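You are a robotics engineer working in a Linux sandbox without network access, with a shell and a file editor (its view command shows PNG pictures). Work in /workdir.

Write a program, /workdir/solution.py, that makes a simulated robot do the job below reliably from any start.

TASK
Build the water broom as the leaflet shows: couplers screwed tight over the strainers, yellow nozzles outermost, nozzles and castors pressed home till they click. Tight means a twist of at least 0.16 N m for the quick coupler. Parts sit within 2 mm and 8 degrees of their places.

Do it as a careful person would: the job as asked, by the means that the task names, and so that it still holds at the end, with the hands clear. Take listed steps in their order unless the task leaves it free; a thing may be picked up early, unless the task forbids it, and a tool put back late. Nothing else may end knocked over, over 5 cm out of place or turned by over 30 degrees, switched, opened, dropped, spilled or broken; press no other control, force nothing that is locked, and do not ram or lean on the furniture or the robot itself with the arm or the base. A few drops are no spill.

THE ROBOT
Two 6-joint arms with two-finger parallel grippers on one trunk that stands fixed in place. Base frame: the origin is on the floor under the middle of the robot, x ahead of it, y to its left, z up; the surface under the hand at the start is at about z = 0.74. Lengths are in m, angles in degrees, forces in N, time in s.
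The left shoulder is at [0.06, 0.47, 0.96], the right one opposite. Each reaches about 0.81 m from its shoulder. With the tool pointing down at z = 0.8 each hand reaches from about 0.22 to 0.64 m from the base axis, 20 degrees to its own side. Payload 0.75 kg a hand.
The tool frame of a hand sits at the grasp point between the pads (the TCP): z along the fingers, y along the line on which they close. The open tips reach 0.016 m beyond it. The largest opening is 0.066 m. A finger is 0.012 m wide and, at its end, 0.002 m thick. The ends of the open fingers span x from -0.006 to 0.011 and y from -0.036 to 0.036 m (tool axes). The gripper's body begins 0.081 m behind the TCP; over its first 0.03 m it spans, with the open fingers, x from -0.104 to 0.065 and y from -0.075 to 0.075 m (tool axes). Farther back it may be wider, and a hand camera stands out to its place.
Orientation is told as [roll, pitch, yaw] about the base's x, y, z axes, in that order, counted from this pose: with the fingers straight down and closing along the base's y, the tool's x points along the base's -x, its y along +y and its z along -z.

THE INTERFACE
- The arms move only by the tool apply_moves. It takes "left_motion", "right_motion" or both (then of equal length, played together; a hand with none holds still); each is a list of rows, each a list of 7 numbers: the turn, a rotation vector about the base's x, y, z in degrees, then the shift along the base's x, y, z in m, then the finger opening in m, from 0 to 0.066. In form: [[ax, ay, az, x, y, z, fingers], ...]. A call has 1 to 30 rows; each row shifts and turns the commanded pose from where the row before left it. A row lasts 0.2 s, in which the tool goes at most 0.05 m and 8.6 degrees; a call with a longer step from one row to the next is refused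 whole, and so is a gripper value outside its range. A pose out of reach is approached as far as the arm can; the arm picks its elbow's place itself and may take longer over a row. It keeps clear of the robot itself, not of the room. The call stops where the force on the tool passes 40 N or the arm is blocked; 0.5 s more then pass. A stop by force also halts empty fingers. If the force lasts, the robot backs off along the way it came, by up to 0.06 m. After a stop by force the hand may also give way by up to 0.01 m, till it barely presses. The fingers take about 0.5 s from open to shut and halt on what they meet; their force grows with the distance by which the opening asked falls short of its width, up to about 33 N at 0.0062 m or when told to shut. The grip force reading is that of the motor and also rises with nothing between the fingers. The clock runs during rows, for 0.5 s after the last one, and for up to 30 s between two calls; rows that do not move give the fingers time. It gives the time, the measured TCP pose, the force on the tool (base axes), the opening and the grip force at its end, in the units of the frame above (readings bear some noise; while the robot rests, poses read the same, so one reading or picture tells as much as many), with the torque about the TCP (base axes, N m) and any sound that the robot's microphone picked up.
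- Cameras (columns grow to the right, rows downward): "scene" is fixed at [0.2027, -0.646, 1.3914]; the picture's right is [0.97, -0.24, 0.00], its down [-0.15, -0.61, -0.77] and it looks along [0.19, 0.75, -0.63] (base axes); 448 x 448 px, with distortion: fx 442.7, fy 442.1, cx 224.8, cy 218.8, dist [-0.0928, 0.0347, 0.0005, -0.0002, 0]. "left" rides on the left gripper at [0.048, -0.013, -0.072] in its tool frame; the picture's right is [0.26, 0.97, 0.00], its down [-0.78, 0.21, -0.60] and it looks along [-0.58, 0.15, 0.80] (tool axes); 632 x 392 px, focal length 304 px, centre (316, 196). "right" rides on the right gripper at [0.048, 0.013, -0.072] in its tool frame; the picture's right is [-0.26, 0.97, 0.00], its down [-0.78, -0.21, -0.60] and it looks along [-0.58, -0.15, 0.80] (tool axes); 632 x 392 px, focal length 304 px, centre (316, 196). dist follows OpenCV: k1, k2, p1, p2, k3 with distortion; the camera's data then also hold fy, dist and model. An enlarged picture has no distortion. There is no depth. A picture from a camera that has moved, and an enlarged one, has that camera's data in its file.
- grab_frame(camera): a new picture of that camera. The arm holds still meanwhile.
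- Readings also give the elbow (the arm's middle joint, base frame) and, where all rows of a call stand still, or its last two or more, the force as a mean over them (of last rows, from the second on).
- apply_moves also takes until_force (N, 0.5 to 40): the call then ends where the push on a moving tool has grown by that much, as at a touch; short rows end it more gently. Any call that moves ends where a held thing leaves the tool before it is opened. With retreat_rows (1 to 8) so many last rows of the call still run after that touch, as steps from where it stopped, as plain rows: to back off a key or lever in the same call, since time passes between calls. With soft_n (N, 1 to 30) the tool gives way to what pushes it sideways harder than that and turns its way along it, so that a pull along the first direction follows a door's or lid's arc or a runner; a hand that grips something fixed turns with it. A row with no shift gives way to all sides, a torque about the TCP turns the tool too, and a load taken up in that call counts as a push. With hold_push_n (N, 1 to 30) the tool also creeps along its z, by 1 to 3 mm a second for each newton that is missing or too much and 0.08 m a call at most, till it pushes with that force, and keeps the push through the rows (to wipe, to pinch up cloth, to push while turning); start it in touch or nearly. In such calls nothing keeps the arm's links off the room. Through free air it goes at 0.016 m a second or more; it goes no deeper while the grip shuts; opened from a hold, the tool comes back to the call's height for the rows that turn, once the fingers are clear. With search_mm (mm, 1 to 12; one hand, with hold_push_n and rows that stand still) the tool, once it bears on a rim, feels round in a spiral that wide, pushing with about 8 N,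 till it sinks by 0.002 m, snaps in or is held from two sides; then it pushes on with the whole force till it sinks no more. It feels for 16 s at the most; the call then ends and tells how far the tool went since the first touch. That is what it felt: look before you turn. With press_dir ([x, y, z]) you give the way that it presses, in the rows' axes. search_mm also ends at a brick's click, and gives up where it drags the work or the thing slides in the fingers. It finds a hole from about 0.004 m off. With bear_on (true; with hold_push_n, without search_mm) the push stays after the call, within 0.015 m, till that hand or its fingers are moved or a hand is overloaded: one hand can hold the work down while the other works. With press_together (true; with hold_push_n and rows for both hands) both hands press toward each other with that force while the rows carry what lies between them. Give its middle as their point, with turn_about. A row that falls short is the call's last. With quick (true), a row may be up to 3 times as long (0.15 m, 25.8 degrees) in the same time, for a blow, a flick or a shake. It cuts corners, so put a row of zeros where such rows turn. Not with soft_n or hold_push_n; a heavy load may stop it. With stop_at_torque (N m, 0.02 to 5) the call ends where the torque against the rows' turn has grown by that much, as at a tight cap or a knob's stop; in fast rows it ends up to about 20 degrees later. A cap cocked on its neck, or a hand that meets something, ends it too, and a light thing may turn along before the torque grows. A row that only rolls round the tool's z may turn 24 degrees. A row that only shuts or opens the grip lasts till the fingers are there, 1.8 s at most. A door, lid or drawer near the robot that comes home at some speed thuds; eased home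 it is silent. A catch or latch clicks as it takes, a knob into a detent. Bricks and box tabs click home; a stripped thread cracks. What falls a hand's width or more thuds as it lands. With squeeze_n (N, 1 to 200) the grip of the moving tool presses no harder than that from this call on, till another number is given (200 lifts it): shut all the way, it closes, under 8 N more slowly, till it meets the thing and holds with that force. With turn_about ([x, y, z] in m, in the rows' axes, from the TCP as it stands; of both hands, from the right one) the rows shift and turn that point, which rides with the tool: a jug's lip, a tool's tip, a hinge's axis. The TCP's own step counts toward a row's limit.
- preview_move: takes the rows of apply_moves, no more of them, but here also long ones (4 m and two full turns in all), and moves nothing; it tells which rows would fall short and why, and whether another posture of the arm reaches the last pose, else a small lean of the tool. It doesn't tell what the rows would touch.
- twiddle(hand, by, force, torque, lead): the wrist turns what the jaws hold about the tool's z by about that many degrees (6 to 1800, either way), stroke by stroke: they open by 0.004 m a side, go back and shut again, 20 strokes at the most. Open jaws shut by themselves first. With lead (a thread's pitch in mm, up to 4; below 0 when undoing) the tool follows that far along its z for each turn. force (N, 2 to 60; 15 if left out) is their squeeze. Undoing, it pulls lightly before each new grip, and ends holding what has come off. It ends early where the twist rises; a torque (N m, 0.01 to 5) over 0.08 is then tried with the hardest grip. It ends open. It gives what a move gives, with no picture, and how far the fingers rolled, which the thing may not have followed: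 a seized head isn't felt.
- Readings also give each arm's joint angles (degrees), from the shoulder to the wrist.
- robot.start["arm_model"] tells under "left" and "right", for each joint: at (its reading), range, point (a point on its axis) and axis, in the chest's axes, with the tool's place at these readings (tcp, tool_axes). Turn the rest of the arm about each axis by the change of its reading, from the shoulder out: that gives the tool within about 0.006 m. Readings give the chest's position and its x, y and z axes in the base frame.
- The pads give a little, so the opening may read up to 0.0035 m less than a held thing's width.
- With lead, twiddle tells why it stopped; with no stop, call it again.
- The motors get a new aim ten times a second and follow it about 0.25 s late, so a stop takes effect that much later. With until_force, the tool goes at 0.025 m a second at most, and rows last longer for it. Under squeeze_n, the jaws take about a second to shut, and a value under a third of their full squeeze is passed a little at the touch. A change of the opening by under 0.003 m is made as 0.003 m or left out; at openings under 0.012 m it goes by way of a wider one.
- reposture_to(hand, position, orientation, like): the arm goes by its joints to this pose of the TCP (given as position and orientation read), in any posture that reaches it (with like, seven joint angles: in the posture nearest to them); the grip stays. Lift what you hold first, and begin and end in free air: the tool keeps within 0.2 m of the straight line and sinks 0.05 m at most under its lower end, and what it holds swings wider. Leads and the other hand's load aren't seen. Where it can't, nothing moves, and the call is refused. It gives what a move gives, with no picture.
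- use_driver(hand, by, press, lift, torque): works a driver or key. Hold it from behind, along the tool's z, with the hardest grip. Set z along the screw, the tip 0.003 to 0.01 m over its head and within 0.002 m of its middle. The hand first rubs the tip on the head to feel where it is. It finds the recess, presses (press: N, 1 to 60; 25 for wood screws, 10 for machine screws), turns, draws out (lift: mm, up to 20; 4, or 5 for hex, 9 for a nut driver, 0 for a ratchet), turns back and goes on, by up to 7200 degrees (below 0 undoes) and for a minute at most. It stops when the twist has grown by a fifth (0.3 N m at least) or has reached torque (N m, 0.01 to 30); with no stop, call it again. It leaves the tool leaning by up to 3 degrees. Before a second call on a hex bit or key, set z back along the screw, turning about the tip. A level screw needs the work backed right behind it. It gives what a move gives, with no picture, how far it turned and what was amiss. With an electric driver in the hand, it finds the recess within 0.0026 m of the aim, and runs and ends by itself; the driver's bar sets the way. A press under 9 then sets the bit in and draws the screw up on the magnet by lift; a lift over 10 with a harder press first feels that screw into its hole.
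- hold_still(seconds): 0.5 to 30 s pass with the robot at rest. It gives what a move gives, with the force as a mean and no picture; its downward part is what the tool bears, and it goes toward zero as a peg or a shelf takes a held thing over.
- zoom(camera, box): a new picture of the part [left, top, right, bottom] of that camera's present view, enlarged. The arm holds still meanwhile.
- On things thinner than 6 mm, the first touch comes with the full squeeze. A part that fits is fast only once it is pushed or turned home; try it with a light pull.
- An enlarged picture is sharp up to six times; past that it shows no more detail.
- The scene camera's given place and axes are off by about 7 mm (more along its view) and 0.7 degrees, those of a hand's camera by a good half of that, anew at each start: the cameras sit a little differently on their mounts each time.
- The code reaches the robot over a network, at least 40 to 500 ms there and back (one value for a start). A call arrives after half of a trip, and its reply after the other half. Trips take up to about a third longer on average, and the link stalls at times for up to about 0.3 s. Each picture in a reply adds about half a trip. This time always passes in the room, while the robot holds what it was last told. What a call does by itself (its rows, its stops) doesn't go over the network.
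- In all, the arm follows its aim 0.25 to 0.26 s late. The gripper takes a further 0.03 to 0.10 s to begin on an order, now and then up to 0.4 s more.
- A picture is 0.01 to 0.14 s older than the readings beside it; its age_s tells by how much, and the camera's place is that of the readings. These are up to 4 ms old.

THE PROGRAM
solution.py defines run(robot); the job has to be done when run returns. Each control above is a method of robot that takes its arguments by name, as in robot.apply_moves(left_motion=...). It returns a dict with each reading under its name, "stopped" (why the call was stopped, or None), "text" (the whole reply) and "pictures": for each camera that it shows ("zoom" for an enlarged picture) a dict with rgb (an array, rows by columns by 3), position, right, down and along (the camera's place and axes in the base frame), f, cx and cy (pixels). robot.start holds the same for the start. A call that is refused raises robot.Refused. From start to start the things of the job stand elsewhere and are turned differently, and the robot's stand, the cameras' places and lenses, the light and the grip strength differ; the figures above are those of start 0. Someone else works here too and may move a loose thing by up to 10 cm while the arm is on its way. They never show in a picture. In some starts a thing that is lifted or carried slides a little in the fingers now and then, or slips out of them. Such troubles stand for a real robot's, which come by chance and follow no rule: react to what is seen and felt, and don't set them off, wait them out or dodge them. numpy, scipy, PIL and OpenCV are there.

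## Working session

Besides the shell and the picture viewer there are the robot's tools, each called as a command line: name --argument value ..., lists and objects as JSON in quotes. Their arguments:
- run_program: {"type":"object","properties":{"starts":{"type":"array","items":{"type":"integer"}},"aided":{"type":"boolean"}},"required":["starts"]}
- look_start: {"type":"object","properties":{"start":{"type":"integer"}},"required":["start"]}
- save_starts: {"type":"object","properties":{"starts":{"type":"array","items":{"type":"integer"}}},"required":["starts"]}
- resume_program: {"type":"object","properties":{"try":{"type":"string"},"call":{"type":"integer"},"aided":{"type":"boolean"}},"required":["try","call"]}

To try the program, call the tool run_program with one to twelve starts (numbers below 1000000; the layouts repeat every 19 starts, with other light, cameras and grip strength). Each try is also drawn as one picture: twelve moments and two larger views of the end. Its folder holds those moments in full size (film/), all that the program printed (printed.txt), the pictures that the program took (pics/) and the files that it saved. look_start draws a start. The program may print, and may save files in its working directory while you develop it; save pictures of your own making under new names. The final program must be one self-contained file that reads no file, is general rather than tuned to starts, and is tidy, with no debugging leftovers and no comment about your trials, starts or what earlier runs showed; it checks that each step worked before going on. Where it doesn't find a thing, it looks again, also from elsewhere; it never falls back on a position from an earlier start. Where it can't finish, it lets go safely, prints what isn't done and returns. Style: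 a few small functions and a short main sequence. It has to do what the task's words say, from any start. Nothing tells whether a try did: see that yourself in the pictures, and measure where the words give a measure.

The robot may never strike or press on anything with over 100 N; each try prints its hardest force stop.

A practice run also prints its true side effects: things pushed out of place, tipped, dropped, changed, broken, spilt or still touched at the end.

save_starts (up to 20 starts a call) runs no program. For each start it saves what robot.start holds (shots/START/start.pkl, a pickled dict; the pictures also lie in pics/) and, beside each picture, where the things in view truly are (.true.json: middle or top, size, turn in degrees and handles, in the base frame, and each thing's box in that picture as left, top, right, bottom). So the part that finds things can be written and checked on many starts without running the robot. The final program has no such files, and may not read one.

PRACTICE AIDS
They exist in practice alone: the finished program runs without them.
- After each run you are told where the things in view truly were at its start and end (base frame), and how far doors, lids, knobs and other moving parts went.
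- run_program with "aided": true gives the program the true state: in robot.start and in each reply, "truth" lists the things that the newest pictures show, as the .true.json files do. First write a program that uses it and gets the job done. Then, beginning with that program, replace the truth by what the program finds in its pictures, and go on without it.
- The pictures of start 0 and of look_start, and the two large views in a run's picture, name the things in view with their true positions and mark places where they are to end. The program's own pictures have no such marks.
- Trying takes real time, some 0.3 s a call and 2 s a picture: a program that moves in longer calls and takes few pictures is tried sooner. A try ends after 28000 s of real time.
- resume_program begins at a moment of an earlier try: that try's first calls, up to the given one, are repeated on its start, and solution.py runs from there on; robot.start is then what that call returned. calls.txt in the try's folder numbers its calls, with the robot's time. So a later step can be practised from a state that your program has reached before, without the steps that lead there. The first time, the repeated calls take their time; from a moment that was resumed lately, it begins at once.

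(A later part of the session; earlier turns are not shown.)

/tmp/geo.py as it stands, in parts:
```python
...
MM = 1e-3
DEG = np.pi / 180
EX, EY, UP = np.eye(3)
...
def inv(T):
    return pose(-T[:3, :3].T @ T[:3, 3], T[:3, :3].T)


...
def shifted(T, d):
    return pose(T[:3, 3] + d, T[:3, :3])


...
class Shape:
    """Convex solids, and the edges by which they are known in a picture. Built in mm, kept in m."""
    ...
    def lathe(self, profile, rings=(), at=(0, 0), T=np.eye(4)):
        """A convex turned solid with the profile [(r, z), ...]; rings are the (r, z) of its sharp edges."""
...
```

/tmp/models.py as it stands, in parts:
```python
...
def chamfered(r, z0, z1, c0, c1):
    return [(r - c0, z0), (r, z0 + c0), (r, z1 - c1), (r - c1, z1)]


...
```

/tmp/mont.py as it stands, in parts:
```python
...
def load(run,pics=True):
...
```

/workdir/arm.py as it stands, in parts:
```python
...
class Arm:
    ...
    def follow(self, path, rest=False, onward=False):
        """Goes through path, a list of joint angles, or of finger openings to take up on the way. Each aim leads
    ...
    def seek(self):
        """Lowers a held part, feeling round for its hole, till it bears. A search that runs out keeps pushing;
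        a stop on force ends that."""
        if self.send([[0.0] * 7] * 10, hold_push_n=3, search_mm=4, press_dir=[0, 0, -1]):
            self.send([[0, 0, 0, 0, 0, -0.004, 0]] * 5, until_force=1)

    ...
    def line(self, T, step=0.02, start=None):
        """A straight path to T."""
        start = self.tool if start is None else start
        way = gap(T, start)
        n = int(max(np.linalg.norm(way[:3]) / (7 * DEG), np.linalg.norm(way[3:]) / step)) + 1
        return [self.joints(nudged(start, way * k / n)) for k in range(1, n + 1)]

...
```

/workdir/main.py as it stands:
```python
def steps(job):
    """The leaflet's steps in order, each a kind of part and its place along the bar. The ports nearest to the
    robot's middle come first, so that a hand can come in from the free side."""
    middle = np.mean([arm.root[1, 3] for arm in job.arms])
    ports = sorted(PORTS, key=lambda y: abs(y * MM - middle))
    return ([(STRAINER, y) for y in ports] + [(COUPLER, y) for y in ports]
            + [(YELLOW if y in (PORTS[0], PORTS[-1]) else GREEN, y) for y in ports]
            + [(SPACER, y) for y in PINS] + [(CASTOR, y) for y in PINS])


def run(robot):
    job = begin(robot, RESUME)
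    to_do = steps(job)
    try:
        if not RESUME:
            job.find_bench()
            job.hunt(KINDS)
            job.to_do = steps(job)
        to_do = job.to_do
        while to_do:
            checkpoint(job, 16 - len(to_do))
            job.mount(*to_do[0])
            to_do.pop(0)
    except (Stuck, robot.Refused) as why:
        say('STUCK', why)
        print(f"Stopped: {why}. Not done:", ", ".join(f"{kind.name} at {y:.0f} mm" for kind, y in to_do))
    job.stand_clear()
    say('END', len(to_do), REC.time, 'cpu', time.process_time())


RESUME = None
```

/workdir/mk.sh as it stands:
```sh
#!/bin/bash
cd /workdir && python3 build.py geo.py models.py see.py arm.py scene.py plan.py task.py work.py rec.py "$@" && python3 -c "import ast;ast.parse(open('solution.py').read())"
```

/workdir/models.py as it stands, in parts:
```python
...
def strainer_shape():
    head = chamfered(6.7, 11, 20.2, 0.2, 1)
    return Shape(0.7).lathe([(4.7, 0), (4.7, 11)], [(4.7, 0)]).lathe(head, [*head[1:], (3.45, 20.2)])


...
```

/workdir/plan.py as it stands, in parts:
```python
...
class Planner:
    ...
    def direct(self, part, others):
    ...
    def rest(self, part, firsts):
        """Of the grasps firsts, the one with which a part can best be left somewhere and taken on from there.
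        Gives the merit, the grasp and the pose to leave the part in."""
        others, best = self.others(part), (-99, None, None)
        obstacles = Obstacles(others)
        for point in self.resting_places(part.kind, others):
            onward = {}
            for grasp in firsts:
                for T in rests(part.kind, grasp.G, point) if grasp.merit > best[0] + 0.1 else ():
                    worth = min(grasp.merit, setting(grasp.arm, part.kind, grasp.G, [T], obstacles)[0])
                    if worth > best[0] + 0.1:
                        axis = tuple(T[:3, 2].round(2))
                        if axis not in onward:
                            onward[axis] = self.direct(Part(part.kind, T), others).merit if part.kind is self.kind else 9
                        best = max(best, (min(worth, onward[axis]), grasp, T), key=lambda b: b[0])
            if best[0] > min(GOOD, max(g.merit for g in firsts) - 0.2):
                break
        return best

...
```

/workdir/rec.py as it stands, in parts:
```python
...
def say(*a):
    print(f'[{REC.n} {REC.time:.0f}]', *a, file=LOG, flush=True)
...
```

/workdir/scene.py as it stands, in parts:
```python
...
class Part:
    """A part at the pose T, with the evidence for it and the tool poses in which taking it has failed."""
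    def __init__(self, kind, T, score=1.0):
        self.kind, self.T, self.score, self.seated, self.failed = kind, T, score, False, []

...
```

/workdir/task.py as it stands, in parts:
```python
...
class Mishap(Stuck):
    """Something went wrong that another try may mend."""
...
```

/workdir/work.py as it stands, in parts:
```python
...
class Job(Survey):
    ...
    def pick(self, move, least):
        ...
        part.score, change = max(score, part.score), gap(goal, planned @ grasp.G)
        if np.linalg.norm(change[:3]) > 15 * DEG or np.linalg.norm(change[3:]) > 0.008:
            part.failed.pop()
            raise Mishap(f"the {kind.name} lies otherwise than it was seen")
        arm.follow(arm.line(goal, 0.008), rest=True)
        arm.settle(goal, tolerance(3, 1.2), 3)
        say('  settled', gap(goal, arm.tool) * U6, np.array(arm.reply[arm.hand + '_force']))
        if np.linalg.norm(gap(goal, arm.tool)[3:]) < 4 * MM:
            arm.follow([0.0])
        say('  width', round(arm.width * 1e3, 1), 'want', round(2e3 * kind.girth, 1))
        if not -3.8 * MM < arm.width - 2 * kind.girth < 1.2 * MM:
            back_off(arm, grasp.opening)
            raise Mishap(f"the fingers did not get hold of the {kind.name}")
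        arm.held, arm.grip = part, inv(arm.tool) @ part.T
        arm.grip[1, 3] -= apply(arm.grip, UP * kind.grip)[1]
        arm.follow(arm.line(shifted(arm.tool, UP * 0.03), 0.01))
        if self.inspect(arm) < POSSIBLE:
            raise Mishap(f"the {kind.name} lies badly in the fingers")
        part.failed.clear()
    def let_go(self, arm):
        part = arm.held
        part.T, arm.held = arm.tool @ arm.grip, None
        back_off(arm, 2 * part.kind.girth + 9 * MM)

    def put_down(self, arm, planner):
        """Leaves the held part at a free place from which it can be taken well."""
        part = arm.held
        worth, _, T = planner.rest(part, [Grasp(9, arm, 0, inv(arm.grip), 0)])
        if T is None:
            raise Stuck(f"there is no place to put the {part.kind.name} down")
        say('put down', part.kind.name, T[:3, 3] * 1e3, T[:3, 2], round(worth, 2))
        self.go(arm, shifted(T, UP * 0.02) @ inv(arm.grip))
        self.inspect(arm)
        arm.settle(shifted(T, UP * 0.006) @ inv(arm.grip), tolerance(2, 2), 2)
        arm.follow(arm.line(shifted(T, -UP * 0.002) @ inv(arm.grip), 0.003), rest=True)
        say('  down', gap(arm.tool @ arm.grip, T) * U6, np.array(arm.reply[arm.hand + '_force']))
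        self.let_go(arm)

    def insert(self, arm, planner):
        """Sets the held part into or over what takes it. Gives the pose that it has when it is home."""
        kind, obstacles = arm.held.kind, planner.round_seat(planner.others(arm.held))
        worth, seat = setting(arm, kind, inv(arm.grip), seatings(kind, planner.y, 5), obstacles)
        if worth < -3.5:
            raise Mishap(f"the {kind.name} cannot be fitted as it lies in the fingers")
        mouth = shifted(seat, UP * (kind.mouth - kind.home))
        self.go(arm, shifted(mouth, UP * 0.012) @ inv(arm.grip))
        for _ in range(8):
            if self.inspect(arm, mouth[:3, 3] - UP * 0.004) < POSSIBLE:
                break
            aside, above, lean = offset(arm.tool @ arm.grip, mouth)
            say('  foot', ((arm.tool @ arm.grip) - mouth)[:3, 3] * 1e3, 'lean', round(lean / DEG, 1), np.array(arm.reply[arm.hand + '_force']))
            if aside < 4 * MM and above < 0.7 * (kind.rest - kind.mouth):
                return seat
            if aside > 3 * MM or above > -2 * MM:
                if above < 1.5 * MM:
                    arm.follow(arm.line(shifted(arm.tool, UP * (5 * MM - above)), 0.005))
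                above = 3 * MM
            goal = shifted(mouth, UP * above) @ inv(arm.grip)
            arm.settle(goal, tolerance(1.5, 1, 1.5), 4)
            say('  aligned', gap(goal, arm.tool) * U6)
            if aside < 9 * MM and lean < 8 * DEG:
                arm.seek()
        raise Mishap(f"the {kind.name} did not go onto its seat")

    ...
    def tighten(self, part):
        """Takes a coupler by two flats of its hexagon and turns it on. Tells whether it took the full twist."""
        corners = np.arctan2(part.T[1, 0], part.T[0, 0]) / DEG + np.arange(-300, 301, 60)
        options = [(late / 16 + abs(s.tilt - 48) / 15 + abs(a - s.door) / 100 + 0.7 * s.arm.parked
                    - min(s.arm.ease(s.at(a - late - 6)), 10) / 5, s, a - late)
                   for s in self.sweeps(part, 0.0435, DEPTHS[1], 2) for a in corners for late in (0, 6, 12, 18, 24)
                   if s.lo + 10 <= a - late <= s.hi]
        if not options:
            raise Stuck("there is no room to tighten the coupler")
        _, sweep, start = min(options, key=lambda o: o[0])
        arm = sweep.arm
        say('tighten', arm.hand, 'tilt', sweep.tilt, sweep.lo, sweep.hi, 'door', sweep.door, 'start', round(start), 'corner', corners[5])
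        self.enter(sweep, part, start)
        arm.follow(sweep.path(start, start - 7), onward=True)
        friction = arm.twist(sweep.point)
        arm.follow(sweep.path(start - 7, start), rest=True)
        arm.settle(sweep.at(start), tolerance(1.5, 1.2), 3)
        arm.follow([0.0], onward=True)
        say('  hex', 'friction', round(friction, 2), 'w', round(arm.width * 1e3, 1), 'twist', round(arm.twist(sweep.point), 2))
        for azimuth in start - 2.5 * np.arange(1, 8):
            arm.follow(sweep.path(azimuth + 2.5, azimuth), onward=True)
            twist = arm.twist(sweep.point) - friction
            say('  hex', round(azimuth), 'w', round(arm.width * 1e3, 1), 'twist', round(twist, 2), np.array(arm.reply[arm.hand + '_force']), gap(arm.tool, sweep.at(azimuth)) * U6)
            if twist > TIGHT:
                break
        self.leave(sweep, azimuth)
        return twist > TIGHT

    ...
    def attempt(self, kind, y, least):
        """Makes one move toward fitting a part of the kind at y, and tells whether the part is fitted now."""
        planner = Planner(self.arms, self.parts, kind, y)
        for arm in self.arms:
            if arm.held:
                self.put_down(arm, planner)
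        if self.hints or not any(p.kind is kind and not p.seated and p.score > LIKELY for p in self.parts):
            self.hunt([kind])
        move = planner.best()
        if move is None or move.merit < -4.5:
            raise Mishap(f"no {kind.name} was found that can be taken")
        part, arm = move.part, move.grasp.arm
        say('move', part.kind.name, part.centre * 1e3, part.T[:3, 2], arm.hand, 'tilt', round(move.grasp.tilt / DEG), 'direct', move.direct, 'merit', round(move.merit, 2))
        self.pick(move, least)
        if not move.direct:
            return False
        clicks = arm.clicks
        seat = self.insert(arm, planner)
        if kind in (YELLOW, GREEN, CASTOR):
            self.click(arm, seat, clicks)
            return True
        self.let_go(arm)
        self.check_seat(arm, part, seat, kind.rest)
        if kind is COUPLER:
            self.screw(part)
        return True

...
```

```bash
cd /workdir && python3 - <<'EOF'
import re
def sub(f,a,b,n=1):
    s=open(f).read(); assert s.count(a)>=1,(f,a); open(f,'w').write(s.replace(a,b) if n==0 else s.replace(a,b,n))
sub('models.py','''    head = chamfered(6.7, 11, 20.2, 0.2, 1)
    return Shape(0.7).lathe([(4.7, 0), (4.7, 11)], [(4.7, 0)]).lathe(head, [*head[1:], (3.45, 20.2)])''',
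'''    stem, head = [(3.5, 0), (4.7, 1.3), (4.7, 11)], chamfered(6.7, 11, 20.2, 0.2, 1)
    return Shape(0.7).lathe(stem, stem[:2]).lathe(head, [*head[1:], (3.45, 20.2)])''')
sub('work.py','''            arm.follow([0.0])
        say('  width', round(arm.width * 1e3, 1), 'want', round(2e3 * kind.girth, 1))
        if not -3.8 * MM < arm.width - 2 * kind.girth < 1.2 * MM:''',
'''            arm.follow([2 * kind.girth + 3 * MM, 2 * kind.girth - MM, 0.0])
        say('  width', round(arm.width * 1e3, 1), 'want', round(2e3 * kind.girth, 1))
        if not -6 * MM < arm.width - 2 * kind.girth < 1.2 * MM:''')
sub('work.py','''        corners = np.arctan2(part.T[1, 0], part.T[0, 0]) / DEG + np.arange(-300, 301, 60)''',
'''        flats = np.arctan2(part.T[1, 0], part.T[0, 0]) / DEG + np.arange(-270, 271, 60)''')
sub('work.py','for a in corners for late','for a in flats for late')
sub('work.py',"'corner', corners[5])","'flat', round(flats[5]))")
sub('work.py','shifted(mouth, UP * 0.012) @ inv(arm.grip))','shifted(mouth, UP * 0.02) @ inv(arm.grip))')
sub('arm.py','''        a stop on force ends that."""
''','''        a stop on force ends that."""
        self.follow(self.line(shifted(self.tool, -UP * 0.004), 0.0021))
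''')
sub('scene.py','self.kind, self.T, self.score, self.seated, self.failed = kind, T, score, False, []','self.kind, self.T, self.score, self.seated, self.failed, self.moves = kind, T, score, False, [], 0')
sub('plan.py','''                            onward[axis] = self.direct(Part(part.kind, T), others).merit if part.kind is self.kind else 9
                        best = max(best, (min(worth, onward[axis]), grasp, T), key=lambda b: b[0])''',
'''                            onward[axis] = self.direct(Part(part.kind, T), others).merit if part.kind is self.kind else 9
                        best = max(best, (min(worth, max(onward[axis], -1 - 3 * part.moves)), grasp, T), key=lambda b: b[0])''')
sub('work.py','''        self.let_go(arm)

    def insert''','''        self.let_go(arm)
        part.moves += 1

    def insert''')
sub('work.py','''            raise Mishap(f"no {kind.name} was found that can be taken")''','''            for part in self.parts:
                part.failed, part.moves = [], 0
            raise Mishap(f"no {kind.name} was found that can be taken")''')
EOF
./mk.sh main.py; cat > lg.sh <<'EOF'
#!/bin/bash
# lg.sh RUN [from_call] [to_call] [width]: compact log
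awk -v a=${2:-0} -v b=${3:-99999} '{n=substr($1,2)+0; if(n>=a&&n<=b)print}' runs/$1/say.txt | grep -v "  spot\|  go \|  stroke\|TEXT stopped in row" | sed 's/ TEXT the//; s/tool went since the first touch//; s/  */ /g; s/\[ /[/g; s/ \]/]/g' | cut -c1-${4:-150}
EOF
cat > sm.sh <<'EOF'
#!/bin/bash
# sm.sh NNN: summary of each start
for d in runs/$1_start*; do echo "== $d: $(grep -c 'first touch' $d/say.txt) seeks; $(grep END $d/say.txt)"; grep "MISHAP\|STUCK" $d/say.txt | cut -c1-110 | head -${2:-12}; grep -A8 Traceback $d/printed.txt | tail -8; done
EOF
chmod +x lg.sh sm.sh
```

```text
(no output)
```

run_program --starts '[4,6,1,12]' --aided true

```text
start 4: the program ran to its end; ended at 685 s after 342 calls; force stops 0; side effects: none; picture: runs/027_start4/film.png
truly, at the start (base frame, m): jet strainer middle [0.301, -0.059, 0.75], turned 33.0 degrees; jet strainer middle [0.501, 0.019, 0.75], turned -61.0 degrees; jet strainer middle [0.475, 0.235, 0.75], turned 33.0 degrees; jet strainer middle [0.492, -0.268, 0.75], turned -134.0 degrees; height spacer middle [0.497, 0.097, 0.747], turned 172.0 degrees; height spacer middle [0.337, -0.187, 0.747], turned -93.0 degrees; quick coupler middle [0.339, -0.237, 0.753], turned -176.0 degrees; quick coupler middle [0.351, 0.213, 0.753], turned -10.0 degrees; quick coupler middle [0.3, -0.15, 0.753], turned -68.0 degrees; quick coupler middle [0.486, 0.148, 0.753], turned 171.0 degrees; yellow nozzle middle [0.351, 0.114, 0.75], turned 21.0 degrees; green nozzle middle [0.345, 0.067, 0.75], turned -62.0 degrees; green nozzle middle [0.349, 0.016, 0.75], turned 127.0 degrees; yellow nozzle middle [0.565, -0.226, 0.75], turned -162.0 degrees; swivel castor middle [0.436, -0.003, 0.752], turned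 -57.0 degrees; swivel castor middle [0.391, -0.137, 0.769], turned 68.0 degrees
truly, at the end (base frame, m): 
the strainer is no longer where it was; trying again
Stopped: a strainer could not be fitted. Not done: strainer at -84 mm, coupler at 28 mm, coupler at -28 mm, coupler at 84 mm, coupler at -84 mm, green nozzle at 28 mm, green nozzle at -28 mm, yellow nozzle at 84 mm, yellow nozzle at -84 mm, spacer at -150 mm, spacer at 150 mm, castor at -150 mm, castor at 150 mm

start 6: the program ran to its end; ended at 950 s after 418 calls; force stops 0; side effects: none; picture: runs/027_start6/film.png
truly, at the start (base frame, m): jet strainer middle [0.333, 0.038, 0.75], turned -27.0 degrees; jet strainer middle [0.544, -0.022, 0.75], turned 126.0 degrees; jet strainer middle [0.553, -0.169, 0.75], turned 155.0 degrees; jet strainer middle [0.344, 0.14, 0.75], turned -40.0 degrees; height spacer middle [0.385, 0.082, 0.747], turned 28.0 degrees; height spacer middle [0.496, 0.128, 0.764], turned 138.0 degrees; quick coupler middle [0.343, 0.23, 0.753], turned 144.0 degrees; quick coupler middle [0.398, 0.137, 0.753], turned -81.0 degrees; quick coupler middle [0.532, 0.043, 0.753], turned 51.0 degrees; quick coupler middle [0.463, 0.034, 0.753], turned -43.0 degrees; yellow nozzle middle [0.353, -0.025, 0.75], turned 35.0 degrees; green nozzle middle [0.615, 0.36, 0.75], turned -34.0 degrees; green nozzle middle [0.598, -0.201, 0.75], turned -171.0 degrees; yellow nozzle middle [0.547, 0.129, 0.75], turned -122.0 degrees; swivel castor middle [0.535, 0.21, 0.758], turned -54.0 degrees; swivel castor middle [0.397, -0.217, 0.752], turned 86.0 degrees
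truly, at the end (base frame, m): jet strainer middle [0.6, 0.129, 0.785], turned 133.0 degrees; height spacer middle [0.385, 0.082, 0.747], turned 28.0 degrees; height spacer middle [0.496, 0.128, 0.764], turned 138.0 degrees; quick coupler middle [0.6, 0.017, 0.792], turned 125.0 degrees; quick coupler middle [0.6, 0.073, 0.792], turned 177.0 degrees; quick coupler middle [0.6, -0.039, 0.792], turned -145.0 degrees; quick coupler middle [0.463, 0.034, 0.753], turned -43.0 degrees; yellow nozzle middle [0.353, -0.025, 0.75], turned 35.0 degrees; green nozzle middle [0.615, 0.36, 0.75], turned -34.0 degrees; green nozzle middle [0.598, -0.201, 0.75], turned -171.0 degrees; yellow nozzle middle [0.547, 0.129, 0.75], turned -122.0 degrees; swivel castor middle [0.535, 0.21, 0.758], turned -54.0 degrees; swivel castor middle [0.397, -0.217, 0.752], turned 86.0 degrees; scrap dish middle [0.435, 0.43, 0.752], turned -90.0 degrees; adjusting knob middle [0.555, 0.58, 0.853], turned -90.0 degrees; new piston middle [0.595, 0.445, 0.79], turned -90.0 degrees
no coupler was found that can be taken; trying again
no coupler was found that can be taken; trying again
no coupler was found that can be taken; trying again
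no coupler was found that can be taken; trying again
no coupler was found that can be taken; trying again
no coupler was found that can be taken; trying again
no coupler was found that can be taken; trying again
no coupler was found that can be taken; trying again
no coupler was found that can be taken; trying again
no coupler was found that can be taken; trying again
no coupler was found that can be taken; trying again
no coupler was found that can be taken; trying again
no coupler was found that can be taken; trying again
no coupler was found that can be taken; trying again
Stopped: a coupler could not be fitted. Not done: coupler at 84 mm, green nozzle at -28 mm, yellow nozzle at -84 mm, green nozzle at 28 mm, yellow nozzle at 84 mm, spacer at -150 mm, spacer at 150 mm, castor at -150 mm, castor at 150 mm

start 1: the program ran to its end; ended at 1759 s after 797 calls; force stops 0; side effects: none; picture: runs/027_start1/film.png
truly, at the start (base frame, m): jet strainer middle [0.36, 0.205, 0.75], turned 150.0 degrees; jet strainer middle [0.507, 0.128, 0.75], turned -9.0 degrees; jet strainer middle [0.303, 0.098, 0.75], turned -129.0 degrees; jet strainer middle [0.487, -0.025, 0.75], turned 104.0 degrees; height spacer middle [0.296, 0.306, 0.747], turned 7.0 degrees; height spacer middle [0.354, -0.116, 0.747], turned 57.0 degrees; quick coupler middle [0.512, 0.351, 0.753], turned -46.0 degrees; quick coupler middle [0.49, 0.181, 0.753], turned 132.0 degrees; quick coupler middle [0.389, 0.024, 0.77], turned -136.0 degrees; quick coupler middle [0.523, -0.153, 0.753], turned -58.0 degrees; yellow nozzle middle [0.289, 0.256, 0.75], turned 89.0 degrees; green nozzle middle [0.507, 0.427, 0.75], turned 141.0 degrees; green nozzle middle [0.318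, 0.045, 0.75], turned 75.0 degrees; yellow nozzle middle [0.479, -0.087, 0.75], turned 130.0 degrees; swivel castor middle [0.427, 0.203, 0.769], turned 65.0 degrees; swivel castor middle [0.418, 0.108, 0.76], turned -6.0 degrees
truly, at the end (base frame, m): height spacer middle [0.55, 0.245, 0.781], turned 33.0 degrees; height spacer middle [0.55, -0.055, 0.781], turned 87.0 degrees; quick coupler middle [0.55, 0.011, 0.792], turned 114.0 degrees; quick coupler middle [0.55, 0.179, 0.792], turned -169.0 degrees; quick coupler middle [0.55, 0.123, 0.792], turned 126.0 degrees; yellow nozzle middle [0.55, 0.179, 0.811], turned 176.0 degrees; green nozzle middle [0.55, 0.123, 0.81], turned 163.0 degrees; swivel castor middle [0.55, 0.248, 0.822], turned 90.0 degrees; swivel castor middle [0.55, -0.058, 0.822], turned -88.0 degrees; scrap dish middle [0.385, 0.48, 0.752], turned -90.0 degrees; adjusting knob middle [0.505, 0.63, 0.853], turned -90.0 degrees; new piston middle [0.545, 0.495, 0.79], turned -90.0 degrees; diaphragm plate middle [0.595, -0.525, 0.748], turned -90.0 degrees
the coupler does not sit right; trying again
the castor slipped out of the fingers; trying again

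start 12: the program ran to its end; ended at 703 s after 338 calls; force stops 0; side effects: none; picture: runs/027_start12/film.png
truly, at the start (base frame, m): jet strainer middle [0.506, 0.077, 0.75], turned -165.0 degrees; jet strainer middle [0.499, 0.167, 0.75], turned 143.0 degrees; jet strainer middle [0.406, 0.058, 0.75], turned 118.0 degrees; jet strainer middle [0.454, 0.019, 0.75], turned -13.0 degrees; height spacer middle [0.353, 0.294, 0.747], turned 23.0 degrees; height spacer middle [0.418, -0.073, 0.764], turned -65.0 degrees; quick coupler middle [0.318, 0.021, 0.753], turned -7.0 degrees; quick coupler middle [0.472, 0.29, 0.753], turned 4.0 degrees; quick coupler middle [0.313, -0.147, 0.753], turned 30.0 degrees; quick coupler middle [0.478, -0.213, 0.753], turned -99.0 degrees; yellow nozzle middle [0.299, 0.099, 0.75], turned 65.0 degrees; green nozzle middle [0.354, 0.086, 0.75], turned -105.0 degrees; green nozzle middle [0.54, -0.195, 0.75], turned -93.0 degrees; yellow nozzle middle [0.445, 0.06, 0.75], turned -97.0 degrees; swivel castor middle [0.294, 0.199, 0.752], turned 172.0 degrees; swivel castor middle [0.308, -0.082, 0.752], turned -27.0 degrees
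truly, at the end (base frame, m): jet strainer middle [0.551, 0.016, 0.785], turned -178.0 degrees; jet strainer middle [0.318, 0.027, 0.747], turned 89.0 degrees; jet strainer middle [0.55, -0.04, 0.785], turned 75.0 degrees; jet strainer middle [0.551, 0.072, 0.785], turned 51.0 degrees; height spacer middle [0.418, -0.073, 0.764], turned -65.0 degrees; quick coupler middle [0.413, 0.164, 0.77], turned 180.0 degrees; quick coupler middle [0.313, -0.147, 0.753], turned 30.0 degrees; quick coupler middle [0.478, -0.213, 0.753], turned -99.0 degrees; yellow nozzle middle [0.299, 0.099, 0.75], turned 65.0 degrees; green nozzle middle [0.354, 0.086, 0.75], turned -105.0 degrees; green nozzle middle [0.54, -0.195, 0.75], turned -93.0 degrees; yellow nozzle middle [0.337, 0.122, 0.751], turned -60.0 degrees; swivel castor middle [0.308, -0.082, 0.752], turned -27.0 degrees; scrap dish middle [0.385, 0.43, 0.752], turned -90.0 degrees; new piston middle [0.545, 0.445, 0.79], turned -90.0 degrees; diaphragm plate middle [0.595, -0.575, 0.748], turned -90.0 degrees
the fingers did not get hold of the yellow nozzle; trying again
Stopped: a strainer could not be fitted. Not done: strainer at 84 mm, coupler at -28 mm, coupler at -84 mm, coupler at 28 mm, coupler at 84 mm, green nozzle at -28 mm, yellow nozzle at -84 mm, green nozzle at 28 mm, yellow nozzle at 84 mm, spacer at -150 mm, spacer at 150 mm, castor at -150 mm, castor at 150 mm
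```

View /workdir/runs/027_start1/film.png

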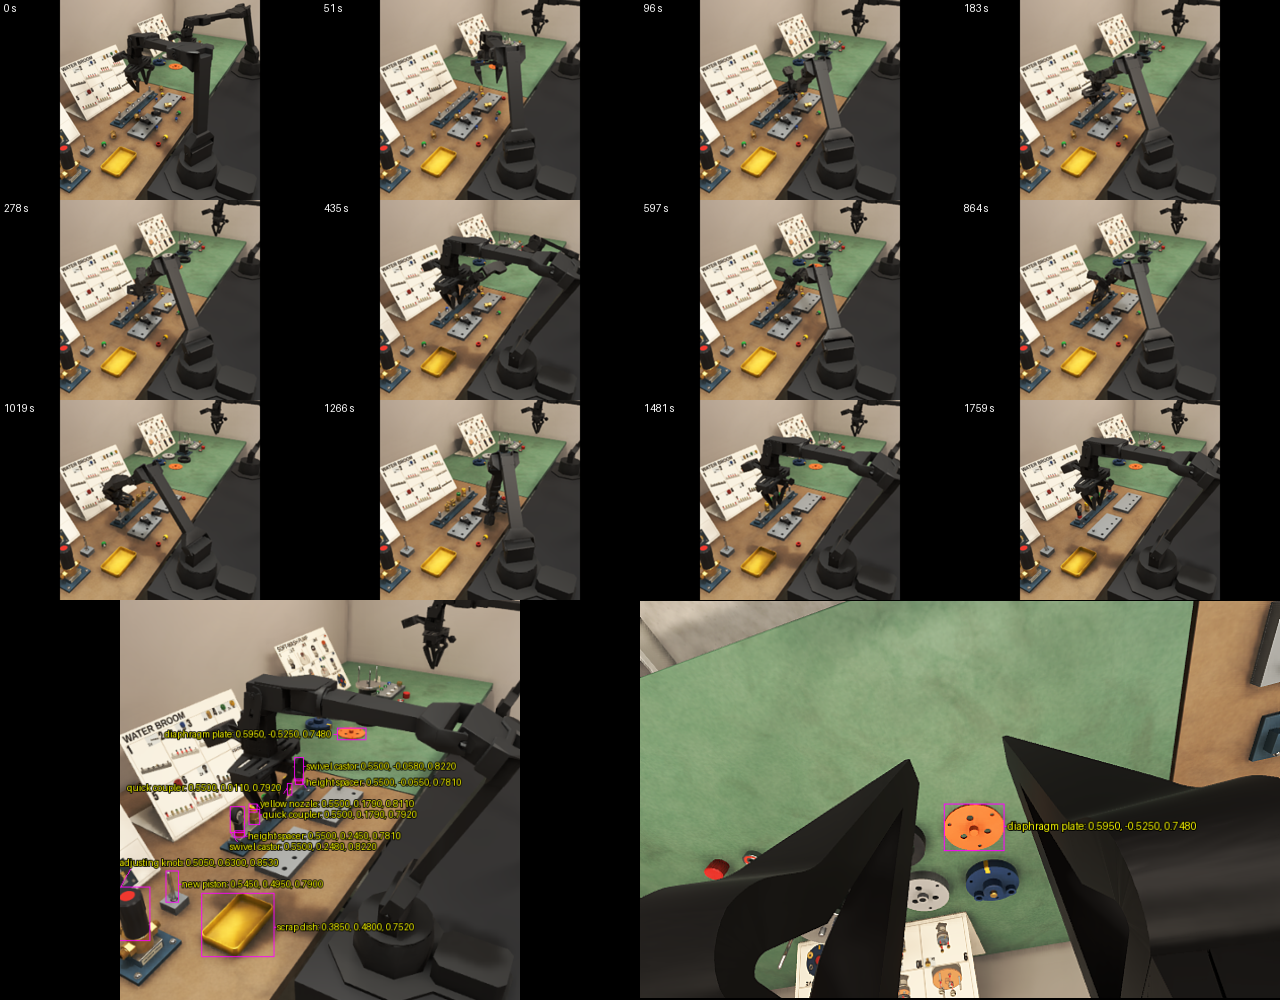

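```bash
cd /workdir; ./sm.sh 027 4; for s in 4 12; do echo == $s; ./lg.sh 027_start$s | grep "move \|put down\|MISHAP\|checkpoint" | tail -32 | cut -c1-110; done
```

```text
== runs/027_start1: 20 seeks; [797 1759] END 0 1758.9 cpu 141.008851997
[154 278] MISHAP the coupler does not sit right
[714 1593] MISHAP the castor slipped out of the fingers
== runs/027_start12: 4 seeks; [338 703] END 13 703.4 cpu 218.182285034
[153 276] MISHAP the fingers did not get hold of the yellow nozzle
[331 687] STUCK a strainer could not be fitted
== runs/027_start4: 3 seeks; [342 685] END 13 685.1 cpu 173.573284743
[37 63] MISHAP the strainer is no longer where it was
[334 668] STUCK a strainer could not be fitted
== runs/027_start6: 11 seeks; [418 950] END 9 950.4 cpu 72.717911723
[417 939] MISHAP no coupler was found that can be taken
[417 939] MISHAP no coupler was found that can be taken
[417 939] MISHAP no coupler was found that can be taken
[417 939] MISHAP no coupler was found that can be taken
== 4
[66 130] move strainer [-58. -262.5 9.9] [0. -0. 1.] right tilt 57 direct True merit 2.02
[92 175] checkpoint 2
[92 175] move strainer [-74.5 240. 9.9] [0. 0. 1.] left tilt 25 direct True merit 2.11
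[116 213] checkpoint 3
[116 213] move castor [-159. -134.3 28.] [0.9 -0.4 -0.] right tilt 90 direct False merit 0.65
[126 235] put down castor [-268.5 -40. 12.] [1. 0. 0.] 3.26
[132 245] move spacer [-212.4 -182.1 9.] [-0. -0. 1.] right tilt -15 direct False merit 0.65
[140 265] put down spacer [-235. 40. 0.] [0. 0. 1.] 2.15
[147 280] move coupler [-249.4 -144.1 10.8] [-0.4 0.9 0.1] right tilt -90 direct False merit 0.65
[157 307] put down coupler [-152.8 -140. 29.7] [1. 0. 0.] 3.2
[165 325] move coupler [-135.3 -140.8 29.7] [1. 0. -0.] right tilt -90 direct False merit 0.65
[173 343] put down coupler [-152.8 -140. 29.7] [1. 0. 0.] 2.93
[179 353] move coupler [-135.2 -141.7 29.3] [1. 0. -0.] right tilt -90 direct False merit 0.65
[189 374] put down coupler [-152.8 -140. 29.7] [1. 0. 0.] 3.26
[196 385] move coupler [-135.6 -139.3 29.8] [1. 0. -0.] right tilt 90 direct False merit 0.65
[206 409] put down coupler [-152.8 -140. 29.7] [1. 0. 0.] 3.27
[212 419] move coupler [-134.5 -140.2 29.2] [1. 0. 0.] right tilt 90 direct False merit 0.65
[221 438] put down coupler [-152.8 -140. 29.7] [1. 0. 0.] 3.27
[228 450] move coupler [-135.5 -139.5 29.4] [1. 0. 0.] right tilt -90 direct False merit 0.65
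[239 476] put down coupler [-152.8 -140. 29.7] [1. 0. 0.] 3.27
[246 488] move coupler [-135.5 -140. 28.6] [1. -0. 0.] right tilt -90 direct False merit 0.65
[255 507] put down coupler [-152.8 -140. 29.7] [1. 0. 0.] 3.25
[261 518] move coupler [-135. -140.8 28.8] [1. 0. -0.] right tilt 90 direct False merit 0.65
[271 542] put down coupler [-152.8 -140. 29.7] [1. 0. 0.] 3.27
[277 552] move coupler [-134.2 -140.1 29.3] [1. -0. 0.] right tilt 90 direct False merit 0.65
[288 574] put down coupler [-152.8 -140. 29.7] [1. 0. 0.] 3.28
[294 584] move coupler [-135.1 -140.1 29.4] [1. 0. -0.] right tilt 90 direct False merit 0.65
[303 604] put down coupler [-152.8 -140. 29.7] [1. 0. 0.] 3.12
[310 615] move coupler [-133.4 -138.8 29.7] [1. -0. 0.] right tilt 90 direct False merit 0.65
[318 633] put down coupler [-152.8 -140. 29.7] [1. 0. 0.] 3.27
[324 643] move coupler [-133.7 -139.5 28.9] [1. 0. 0.] right tilt -90 direct False merit 0.65
[334 668] put down coupler [-152.8 -140. 29.7] [1. 0. 0.] 3.27
== 12
[56 82] move strainer [-143.4 13.1 10.6] [0. -0. 1.] right tilt 25 direct True merit 2.05
[89 137] checkpoint 2
[89 137] move strainer [-96.3 -25.1 10.8] [0. -0. 1.] left tilt 25 direct True merit 1.74
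[110 173] checkpoint 3
[110 173] move strainer [-52.4 121.9 14.6] [0. 0. -1.] left tilt -135 direct False merit -3.35
[119 187] put down strainer [-165. -0. 6.6] [1. 0. 0.] -3.3
[127 203] move coupler [-232.4 -23.2 11.9] [-1. 0.1 0.] left tilt 90 direct False merit 1.41
[137 231] put down coupler [-152.8 120. 29.7] [1. 0. 0.] 3.12
[144 246] move yellow nozzle [-104.2 14.6 8.6] [0.1 1. -0.] right tilt -110 direct False merit 0.38
[153 276] MISHAP the fingers did not get hold of the yellow nozzle
[153 276] move yellow nozzle [-104.4 14.7 10.] [0.1 1. 0.] right tilt 125 direct False merit 1.03
[165 305] put down yellow nozzle [-248. -20. 10.5] [1. 0. 0.] 2.83
[172 319] move yellow nozzle [-233.7 -18. 11.4] [1. -0. 0.] left tilt -90 direct False merit 1.41
[183 353] put down yellow nozzle [-248. -20. 10.5] [1. 0. 0.] 2.81
[189 362] move yellow nozzle [-235.7 -20.6 10.2] [1. 0. -0.] left tilt 90 direct False merit 1.41
[199 391] put down yellow nozzle [-248. -20. 10.5] [1. 0. 0.] 2.91
[205 400] move yellow nozzle [-235.8 -19.7 11.1] [1. -0. -0.] left tilt 90 direct False merit 1.41
[216 428] put down yellow nozzle [-248. -20. 10.5] [1. 0. 0.] 3.2
[222 437] move yellow nozzle [-235.7 -20.2 11.3] [1. -0. -0.] left tilt 90 direct False merit 1.41
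[230 460] put down yellow nozzle [-248. -20. 10.5] [1. 0. 0.] 2.84
[236 470] move yellow nozzle [-234.9 -20.3 10.5] [1. 0. -0.] left tilt 90 direct False merit 1.41
[245 495] put down yellow nozzle [-248. -20. 10.5] [1. 0. 0.] 3.01
[252 506] move yellow nozzle [-234.9 -21.1 11.1] [1. 0. 0.] left tilt -90 direct False merit 1.41
[264 537] put down yellow nozzle [-248. -20. 10.5] [1. 0. 0.] 3.2
[271 548] move yellow nozzle [-236.7 -20.2 10.7] [1. -0. -0.] left tilt 90 direct False merit 1.41
[281 576] put down yellow nozzle [-248. -20. 10.5] [1. 0. 0.] 3.2
[288 587] move yellow nozzle [-234.3 -22.3 11.4] [1. 0. 0.] left tilt 90 direct False merit 1.41
[298 613] put down yellow nozzle [-248. -20. 10.5] [1. 0. 0.] 2.33
[304 623] move yellow nozzle [-234.7 -20.2 11.7] [1. -0. 0.] left tilt 90 direct False merit 1.41
[315 649] put down yellow nozzle [-226.3 73.5 10.5] [0.9 0.5 0.] 1.67
[321 660] move strainer [-154.2 -0.9 7.6] [1. -0. 0.] left tilt -90 direct False merit 0.12
[331 687] put down strainer [-245. -20. 6.6] [1. 0. 0.] 2.05
```

```bash
cd /workdir && cat t9.py t10.py; ./lg.sh 027_start4 30 66 | head -20; python3 - <<'EOF'
import pickle,numpy as np
np.set_printoptions(linewidth=200,suppress=True,precision=1)
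for run,k in(('027_start4',3),):
    S=pickle.load(open(f'runs/{run}/ck_{k}.pkl','rb'))
    for p in S['parts']: print(p['kind'],p['T'][:3,3]*1e3,p['T'][:3,2]*10,round(p['score'],2),p['seated'])
EOF
```

```text
from dev import pickle,np
from plan import *
import sys,time,json
KN={'jet strainer':STRAINER,'quick coupler':COUPLER,'yellow nozzle':YELLOW,'green nozzle':GREEN,'height spacer':SPACER,'swivel castor':CASTOR}
def fake(hand,B):
    a=Arm.__new__(Arm); a.hand=hand; a.side=1 if hand=='left' else -1; a.shoulder=np.array([0.06,0.47*a.side,0.96]); a.base=inv(B); a.error=np.zeros(6); return a
S=pickle.load(open(f'runs/{sys.argv[1]}/state.pkl','rb')); arms=[fake(h,inv(S['arms'][0][0])) for h in ('left','right')]
parts=[Part([k for k in KINDS if k.name==n][0],T) for n,T in S['parts']]
steps=[(STRAINER,y,PORT_TOP-11) for y in PORTS]+[(COUPLER,y,35) for y in PORTS]+[(k,y,57.5) for k,y in zip((YELLOW,GREEN,GREEN,YELLOW),PORTS)]+[(SPACER,y,33) for y in PINS]+[(CASTOR,y,47) for y in PINS]
for kind,y,z in steps:
    seat=np.array([0,y,z])*MM; t0=time.time(); P=Planner(arms,parts,kind,seat); out=f'{kind.name} {y} '
    for k in range(3):
        m=P.best()
        if m is None or m.grasp is None: out+='NONE'; break
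        out+=f'| {m.grasp.arm.hand[0]} tilt {m.grasp.tilt/DEG:.0f} m {m.merit:.1f}/{m.grasp.merit:.1f} {"direct" if m.direct else "relay"} {(m.part.centre*1e3).round()} '
        m.part.T=m.tool@inv(m.grasp.G)
        if m.direct: m.part.seat=y; break
    print(out,round(time.time()-t0,1))
from lay import *
def run_len(ok):
    best=(0,0); i=0
    for k,g in itertools.groupby(ok):
        n=len(list(g))
        if k: best=max(best,(n,i))
        i+=n
    return best
H=np.arange(-120,121,4)*DEG
for bx,by in ((0.55,-0.005),(0.55,0.045),(0.55,0.145),(0.60,-0.005),(0.60,0.045),(0.60,0.095)):
    arms=[fake(h,(bx,by)) for h in ('left','right')]
    order=sorted(PORTS,key=lambda y:abs(y*MM+by))
    for k,y in enumerate(order):
        obs=Obstacles([Part(COUPLER,pose(np.array([0,o,33])*MM)) for o in order[:k]]+[Part(STRAINER,pose(np.array([0,o,33.8])*MM)) for o in order[k+1:]]); out=f'{bx} {by} {y:6.1f} '
        for z in (61,43):
            res=[]
            for arm in arms:
                for tilt in (30,34,38,42,46,50,54,58,62,66):
                    Ts=[pose(np.array([0,y,z])*MM,tool_axes(a,tilt*DEG))@pose(-UP*(0.009 if z>50 else 0.011)) for a in H]
                    ok=[arm.ease(T)>5 and hand_room(obs,T,0.037)>-1.5*MM for T in Ts]
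                    n,i=run_len(ok); res.append((4*(n-1),arm.hand[0],tilt,round(H[i]/DEG)))
            out+=' | '+str(sorted(res)[::-1][:3])
        print(out)
[33 52] checkpoint 0
[33 52] move strainer [-248.3 -53.9 12.1] [-0. -0. 1.] left tilt 57 direct True merit 2.0
[37 63] look strainer 0.18 [1.9 2. 0. 1.9 -0.5 3.] at [-246.3 -54.3 5.1] [0.2 -0.5 10.] bench True 0.87 395 1 [0. 0. -0.4 -3.5 -2. 0.5]
[37 63] anew 0.37 [14. 0.1 36.3 -12.8 -4.1 -4.2]
[37 63] MISHAP the strainer is no longer where it was
[41 76] move strainer [-49.1 24.6 9.8] [0. -0. 1.] left tilt 33 direct True merit 1.98
[45 88] look strainer 1.09 [-0.4 -0.6 0. -0. -0.5 -0.2] at [-49.3 24.1 -0.3] [0.1 0. 10.] bench True 0.8 709 1 [-0.3 0.6 -0. 0.2 -1. -1.]
[48 94] settled [0.4 0.4 0.2 -0.6 1. 0.3] [-1. -0.2 -0.9]
[49 96] width 11.9 want 13.4
[52 97] inhand 0.97 [0.4 -0.7 -0.2 -0. -0.4 0.8] w 11.9 bench True 0.78 626 1 [0.3 -1. 0.3 -0.1 0. -1.1]
[55 101] inhand 1.13 [-0.3 0.4 0.2 0.1 0.2 0.6] w 11.9 bench True 0.7 579 1 [-0. -1.4 0.1 -1. -0.2 -0.3]
[55 101] foot [2.9 -0.8 22.8] lean 1.0 [0.6 -0.2 -0.2]
[58 106] aligned [-0.6 -0.5 1.1 -0.1 -0.6 0.1]
[60 126] left : [-0.0027, 0.0016, 0.0002]
[63 127] inhand 1.06 [0. -0.8 -0. 0.1 -0.1 -0.6] w 11.6 bench True 0.72 328 1 [0.3 0.6 0. 1. 0.7 1.]
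[63 127] foot [-0.9 0.8 -10.3] lean 1.5 [1. -1. -0.4]
[66 130] look strainer 1.05 [1.4 0.8 0. 0.1 0.2 -0.7] at [-0.9 29.1 33.8] [-0. -0.1 10.] bench True 0.77 465 1 [0.2 -0.3 0.2 -1. -0.5 0.]
[66 130] checkpoint 1
[66 130] move strainer [-58. -262.5 9.9] [0. -0. 1.] right tilt 57 direct True merit 2.02
strainer [ 0.  84.3 33.8] [ 0.  0. 10.] 1.14 True
strainer [ 0.  28.1 33.8] [ 0.  0. 10.] 1.11 True
spacer [-52.4 101.9  -1.7] [-0.2  0.1 10. ] 1.15 False
green nozzle [-208.3   31.1    9.7] [ 6.1 -8.  -0.1] 0.98 False
coupler [-80.8 155.7  10.9] [ 9.9 -1.5 -0.2] 0.87 False
yellow nozzle [   2.8 -224.5    9.1] [ 9.5  3.  -0.1] 1.02 False
strainer [  0.  -28.1  33.8] [ 0.  0. 10.] 1.18 True
spacer [-212.1 -181.9    2. ] [-0.4 -0.2 10. ] 1.18 False
coupler [-228.  -232.8   11.2] [10.   0.6  0.3] 1.12 False
coupler [-242.8 -160.5    9.4] [-3.7  9.3  0.8] 1.03 False
castor [-190.1 -121.8   29.3] [ 9.3 -3.7 -0.4] 0.97 False
castor [-86.7  23.3  12.5] [-8.3 -5.5 -0.3] 0.93 False
green nozzle [-198.2   60.8   10. ] [-4.8  8.8  0. ] 1.08 False
yellow nozzle [-186.7  124.    10.9] [-9.3 -3.6  0.1] 0.98 False
coupler [-183.5  219.9   15. ] [-9.8  1.8  0.5] 1.01 False
strainer [-224.  -103.8    6.5] [ 4.5 -8.9 -0.2] 0.93 False
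```

```bash
cd /workdir && ./lg.sh 027_start1 | grep -n "checkpoint" | tr '\n' ' '; echo; ./lg.sh 027_start1 | grep "hex\|tighten\|spin" | cut -c1-75
```

```text
3:[38 64] checkpoint 0 16:[63 119] checkpoint 1 29:[87 154] checkpoint 2 42:[109 186] checkpoint 3 55:[132 240] checkpoint 4 88:[246 498] checkpoint 5 108:[312 675] checkpoint 6 136:[400 904] checkpoint 7 164:[484 1107] checkpoint 8 181:[513 1162] checkpoint 9 198:[541 1212] checkpoint 10 223:[585 1304] checkpoint 11 262:[660 1474] checkpoint 12 275:[681 1518] checkpoint 13 289:[704 1574] checkpoint 14 315:[749 1669] checkpoint 15 
[176 320] spin right tilt 42 8 80 door 40 turns 3.15
[234 476] tighten right tilt 50 4 36 door 28 start 23 flat 83
[244 494] hex friction 0.06 w 23.6 twist 0.15
[245 494] hex 21 w 23.9 twist 0.49 [3.4 -0.1 -0.1] [0. -0.2 0.4 0.3 0.3 -0.
[269 542] spin left tilt 42 -100 16 door 0 turns 3.15
[303 658] tighten left tilt 46 -32 16 door -4 start -16 flat 104
[310 671] hex friction 0.07 w 23.6 twist 0.05
[311 672] hex -19 w 23.9 twist 0.62 [-0.6 -3. 0.3] [-0.6 0.1 0.4 -0.7 -0. 0
[352 759] spin left tilt 38 -108 36 door 0 turns 3.15
[390 886] tighten left tilt 38 -100 20 door 0 start -25 flat 95
[398 899] hex friction 0.04 w 23.6 twist 0.09
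[399 900] hex -27 w 23.9 twist 0.46 [-2.8 -0.6 0.9] [-0.4 -0.2 0.3 1.3 -0.9
[439 971] spin left tilt 38 -108 52 door 0 turns 3.15
[474 1088] tighten left tilt 50 -92 -72 door -72 start -79 flat 161
[482 1103] hex friction -0.0 w 23.6 twist 0.21
[483 1104] hex -81 w 23.6 twist 0.54 [-0.8 -2.8 -0.3] [-0.2 0.3 0.8 0.1 0.1
```

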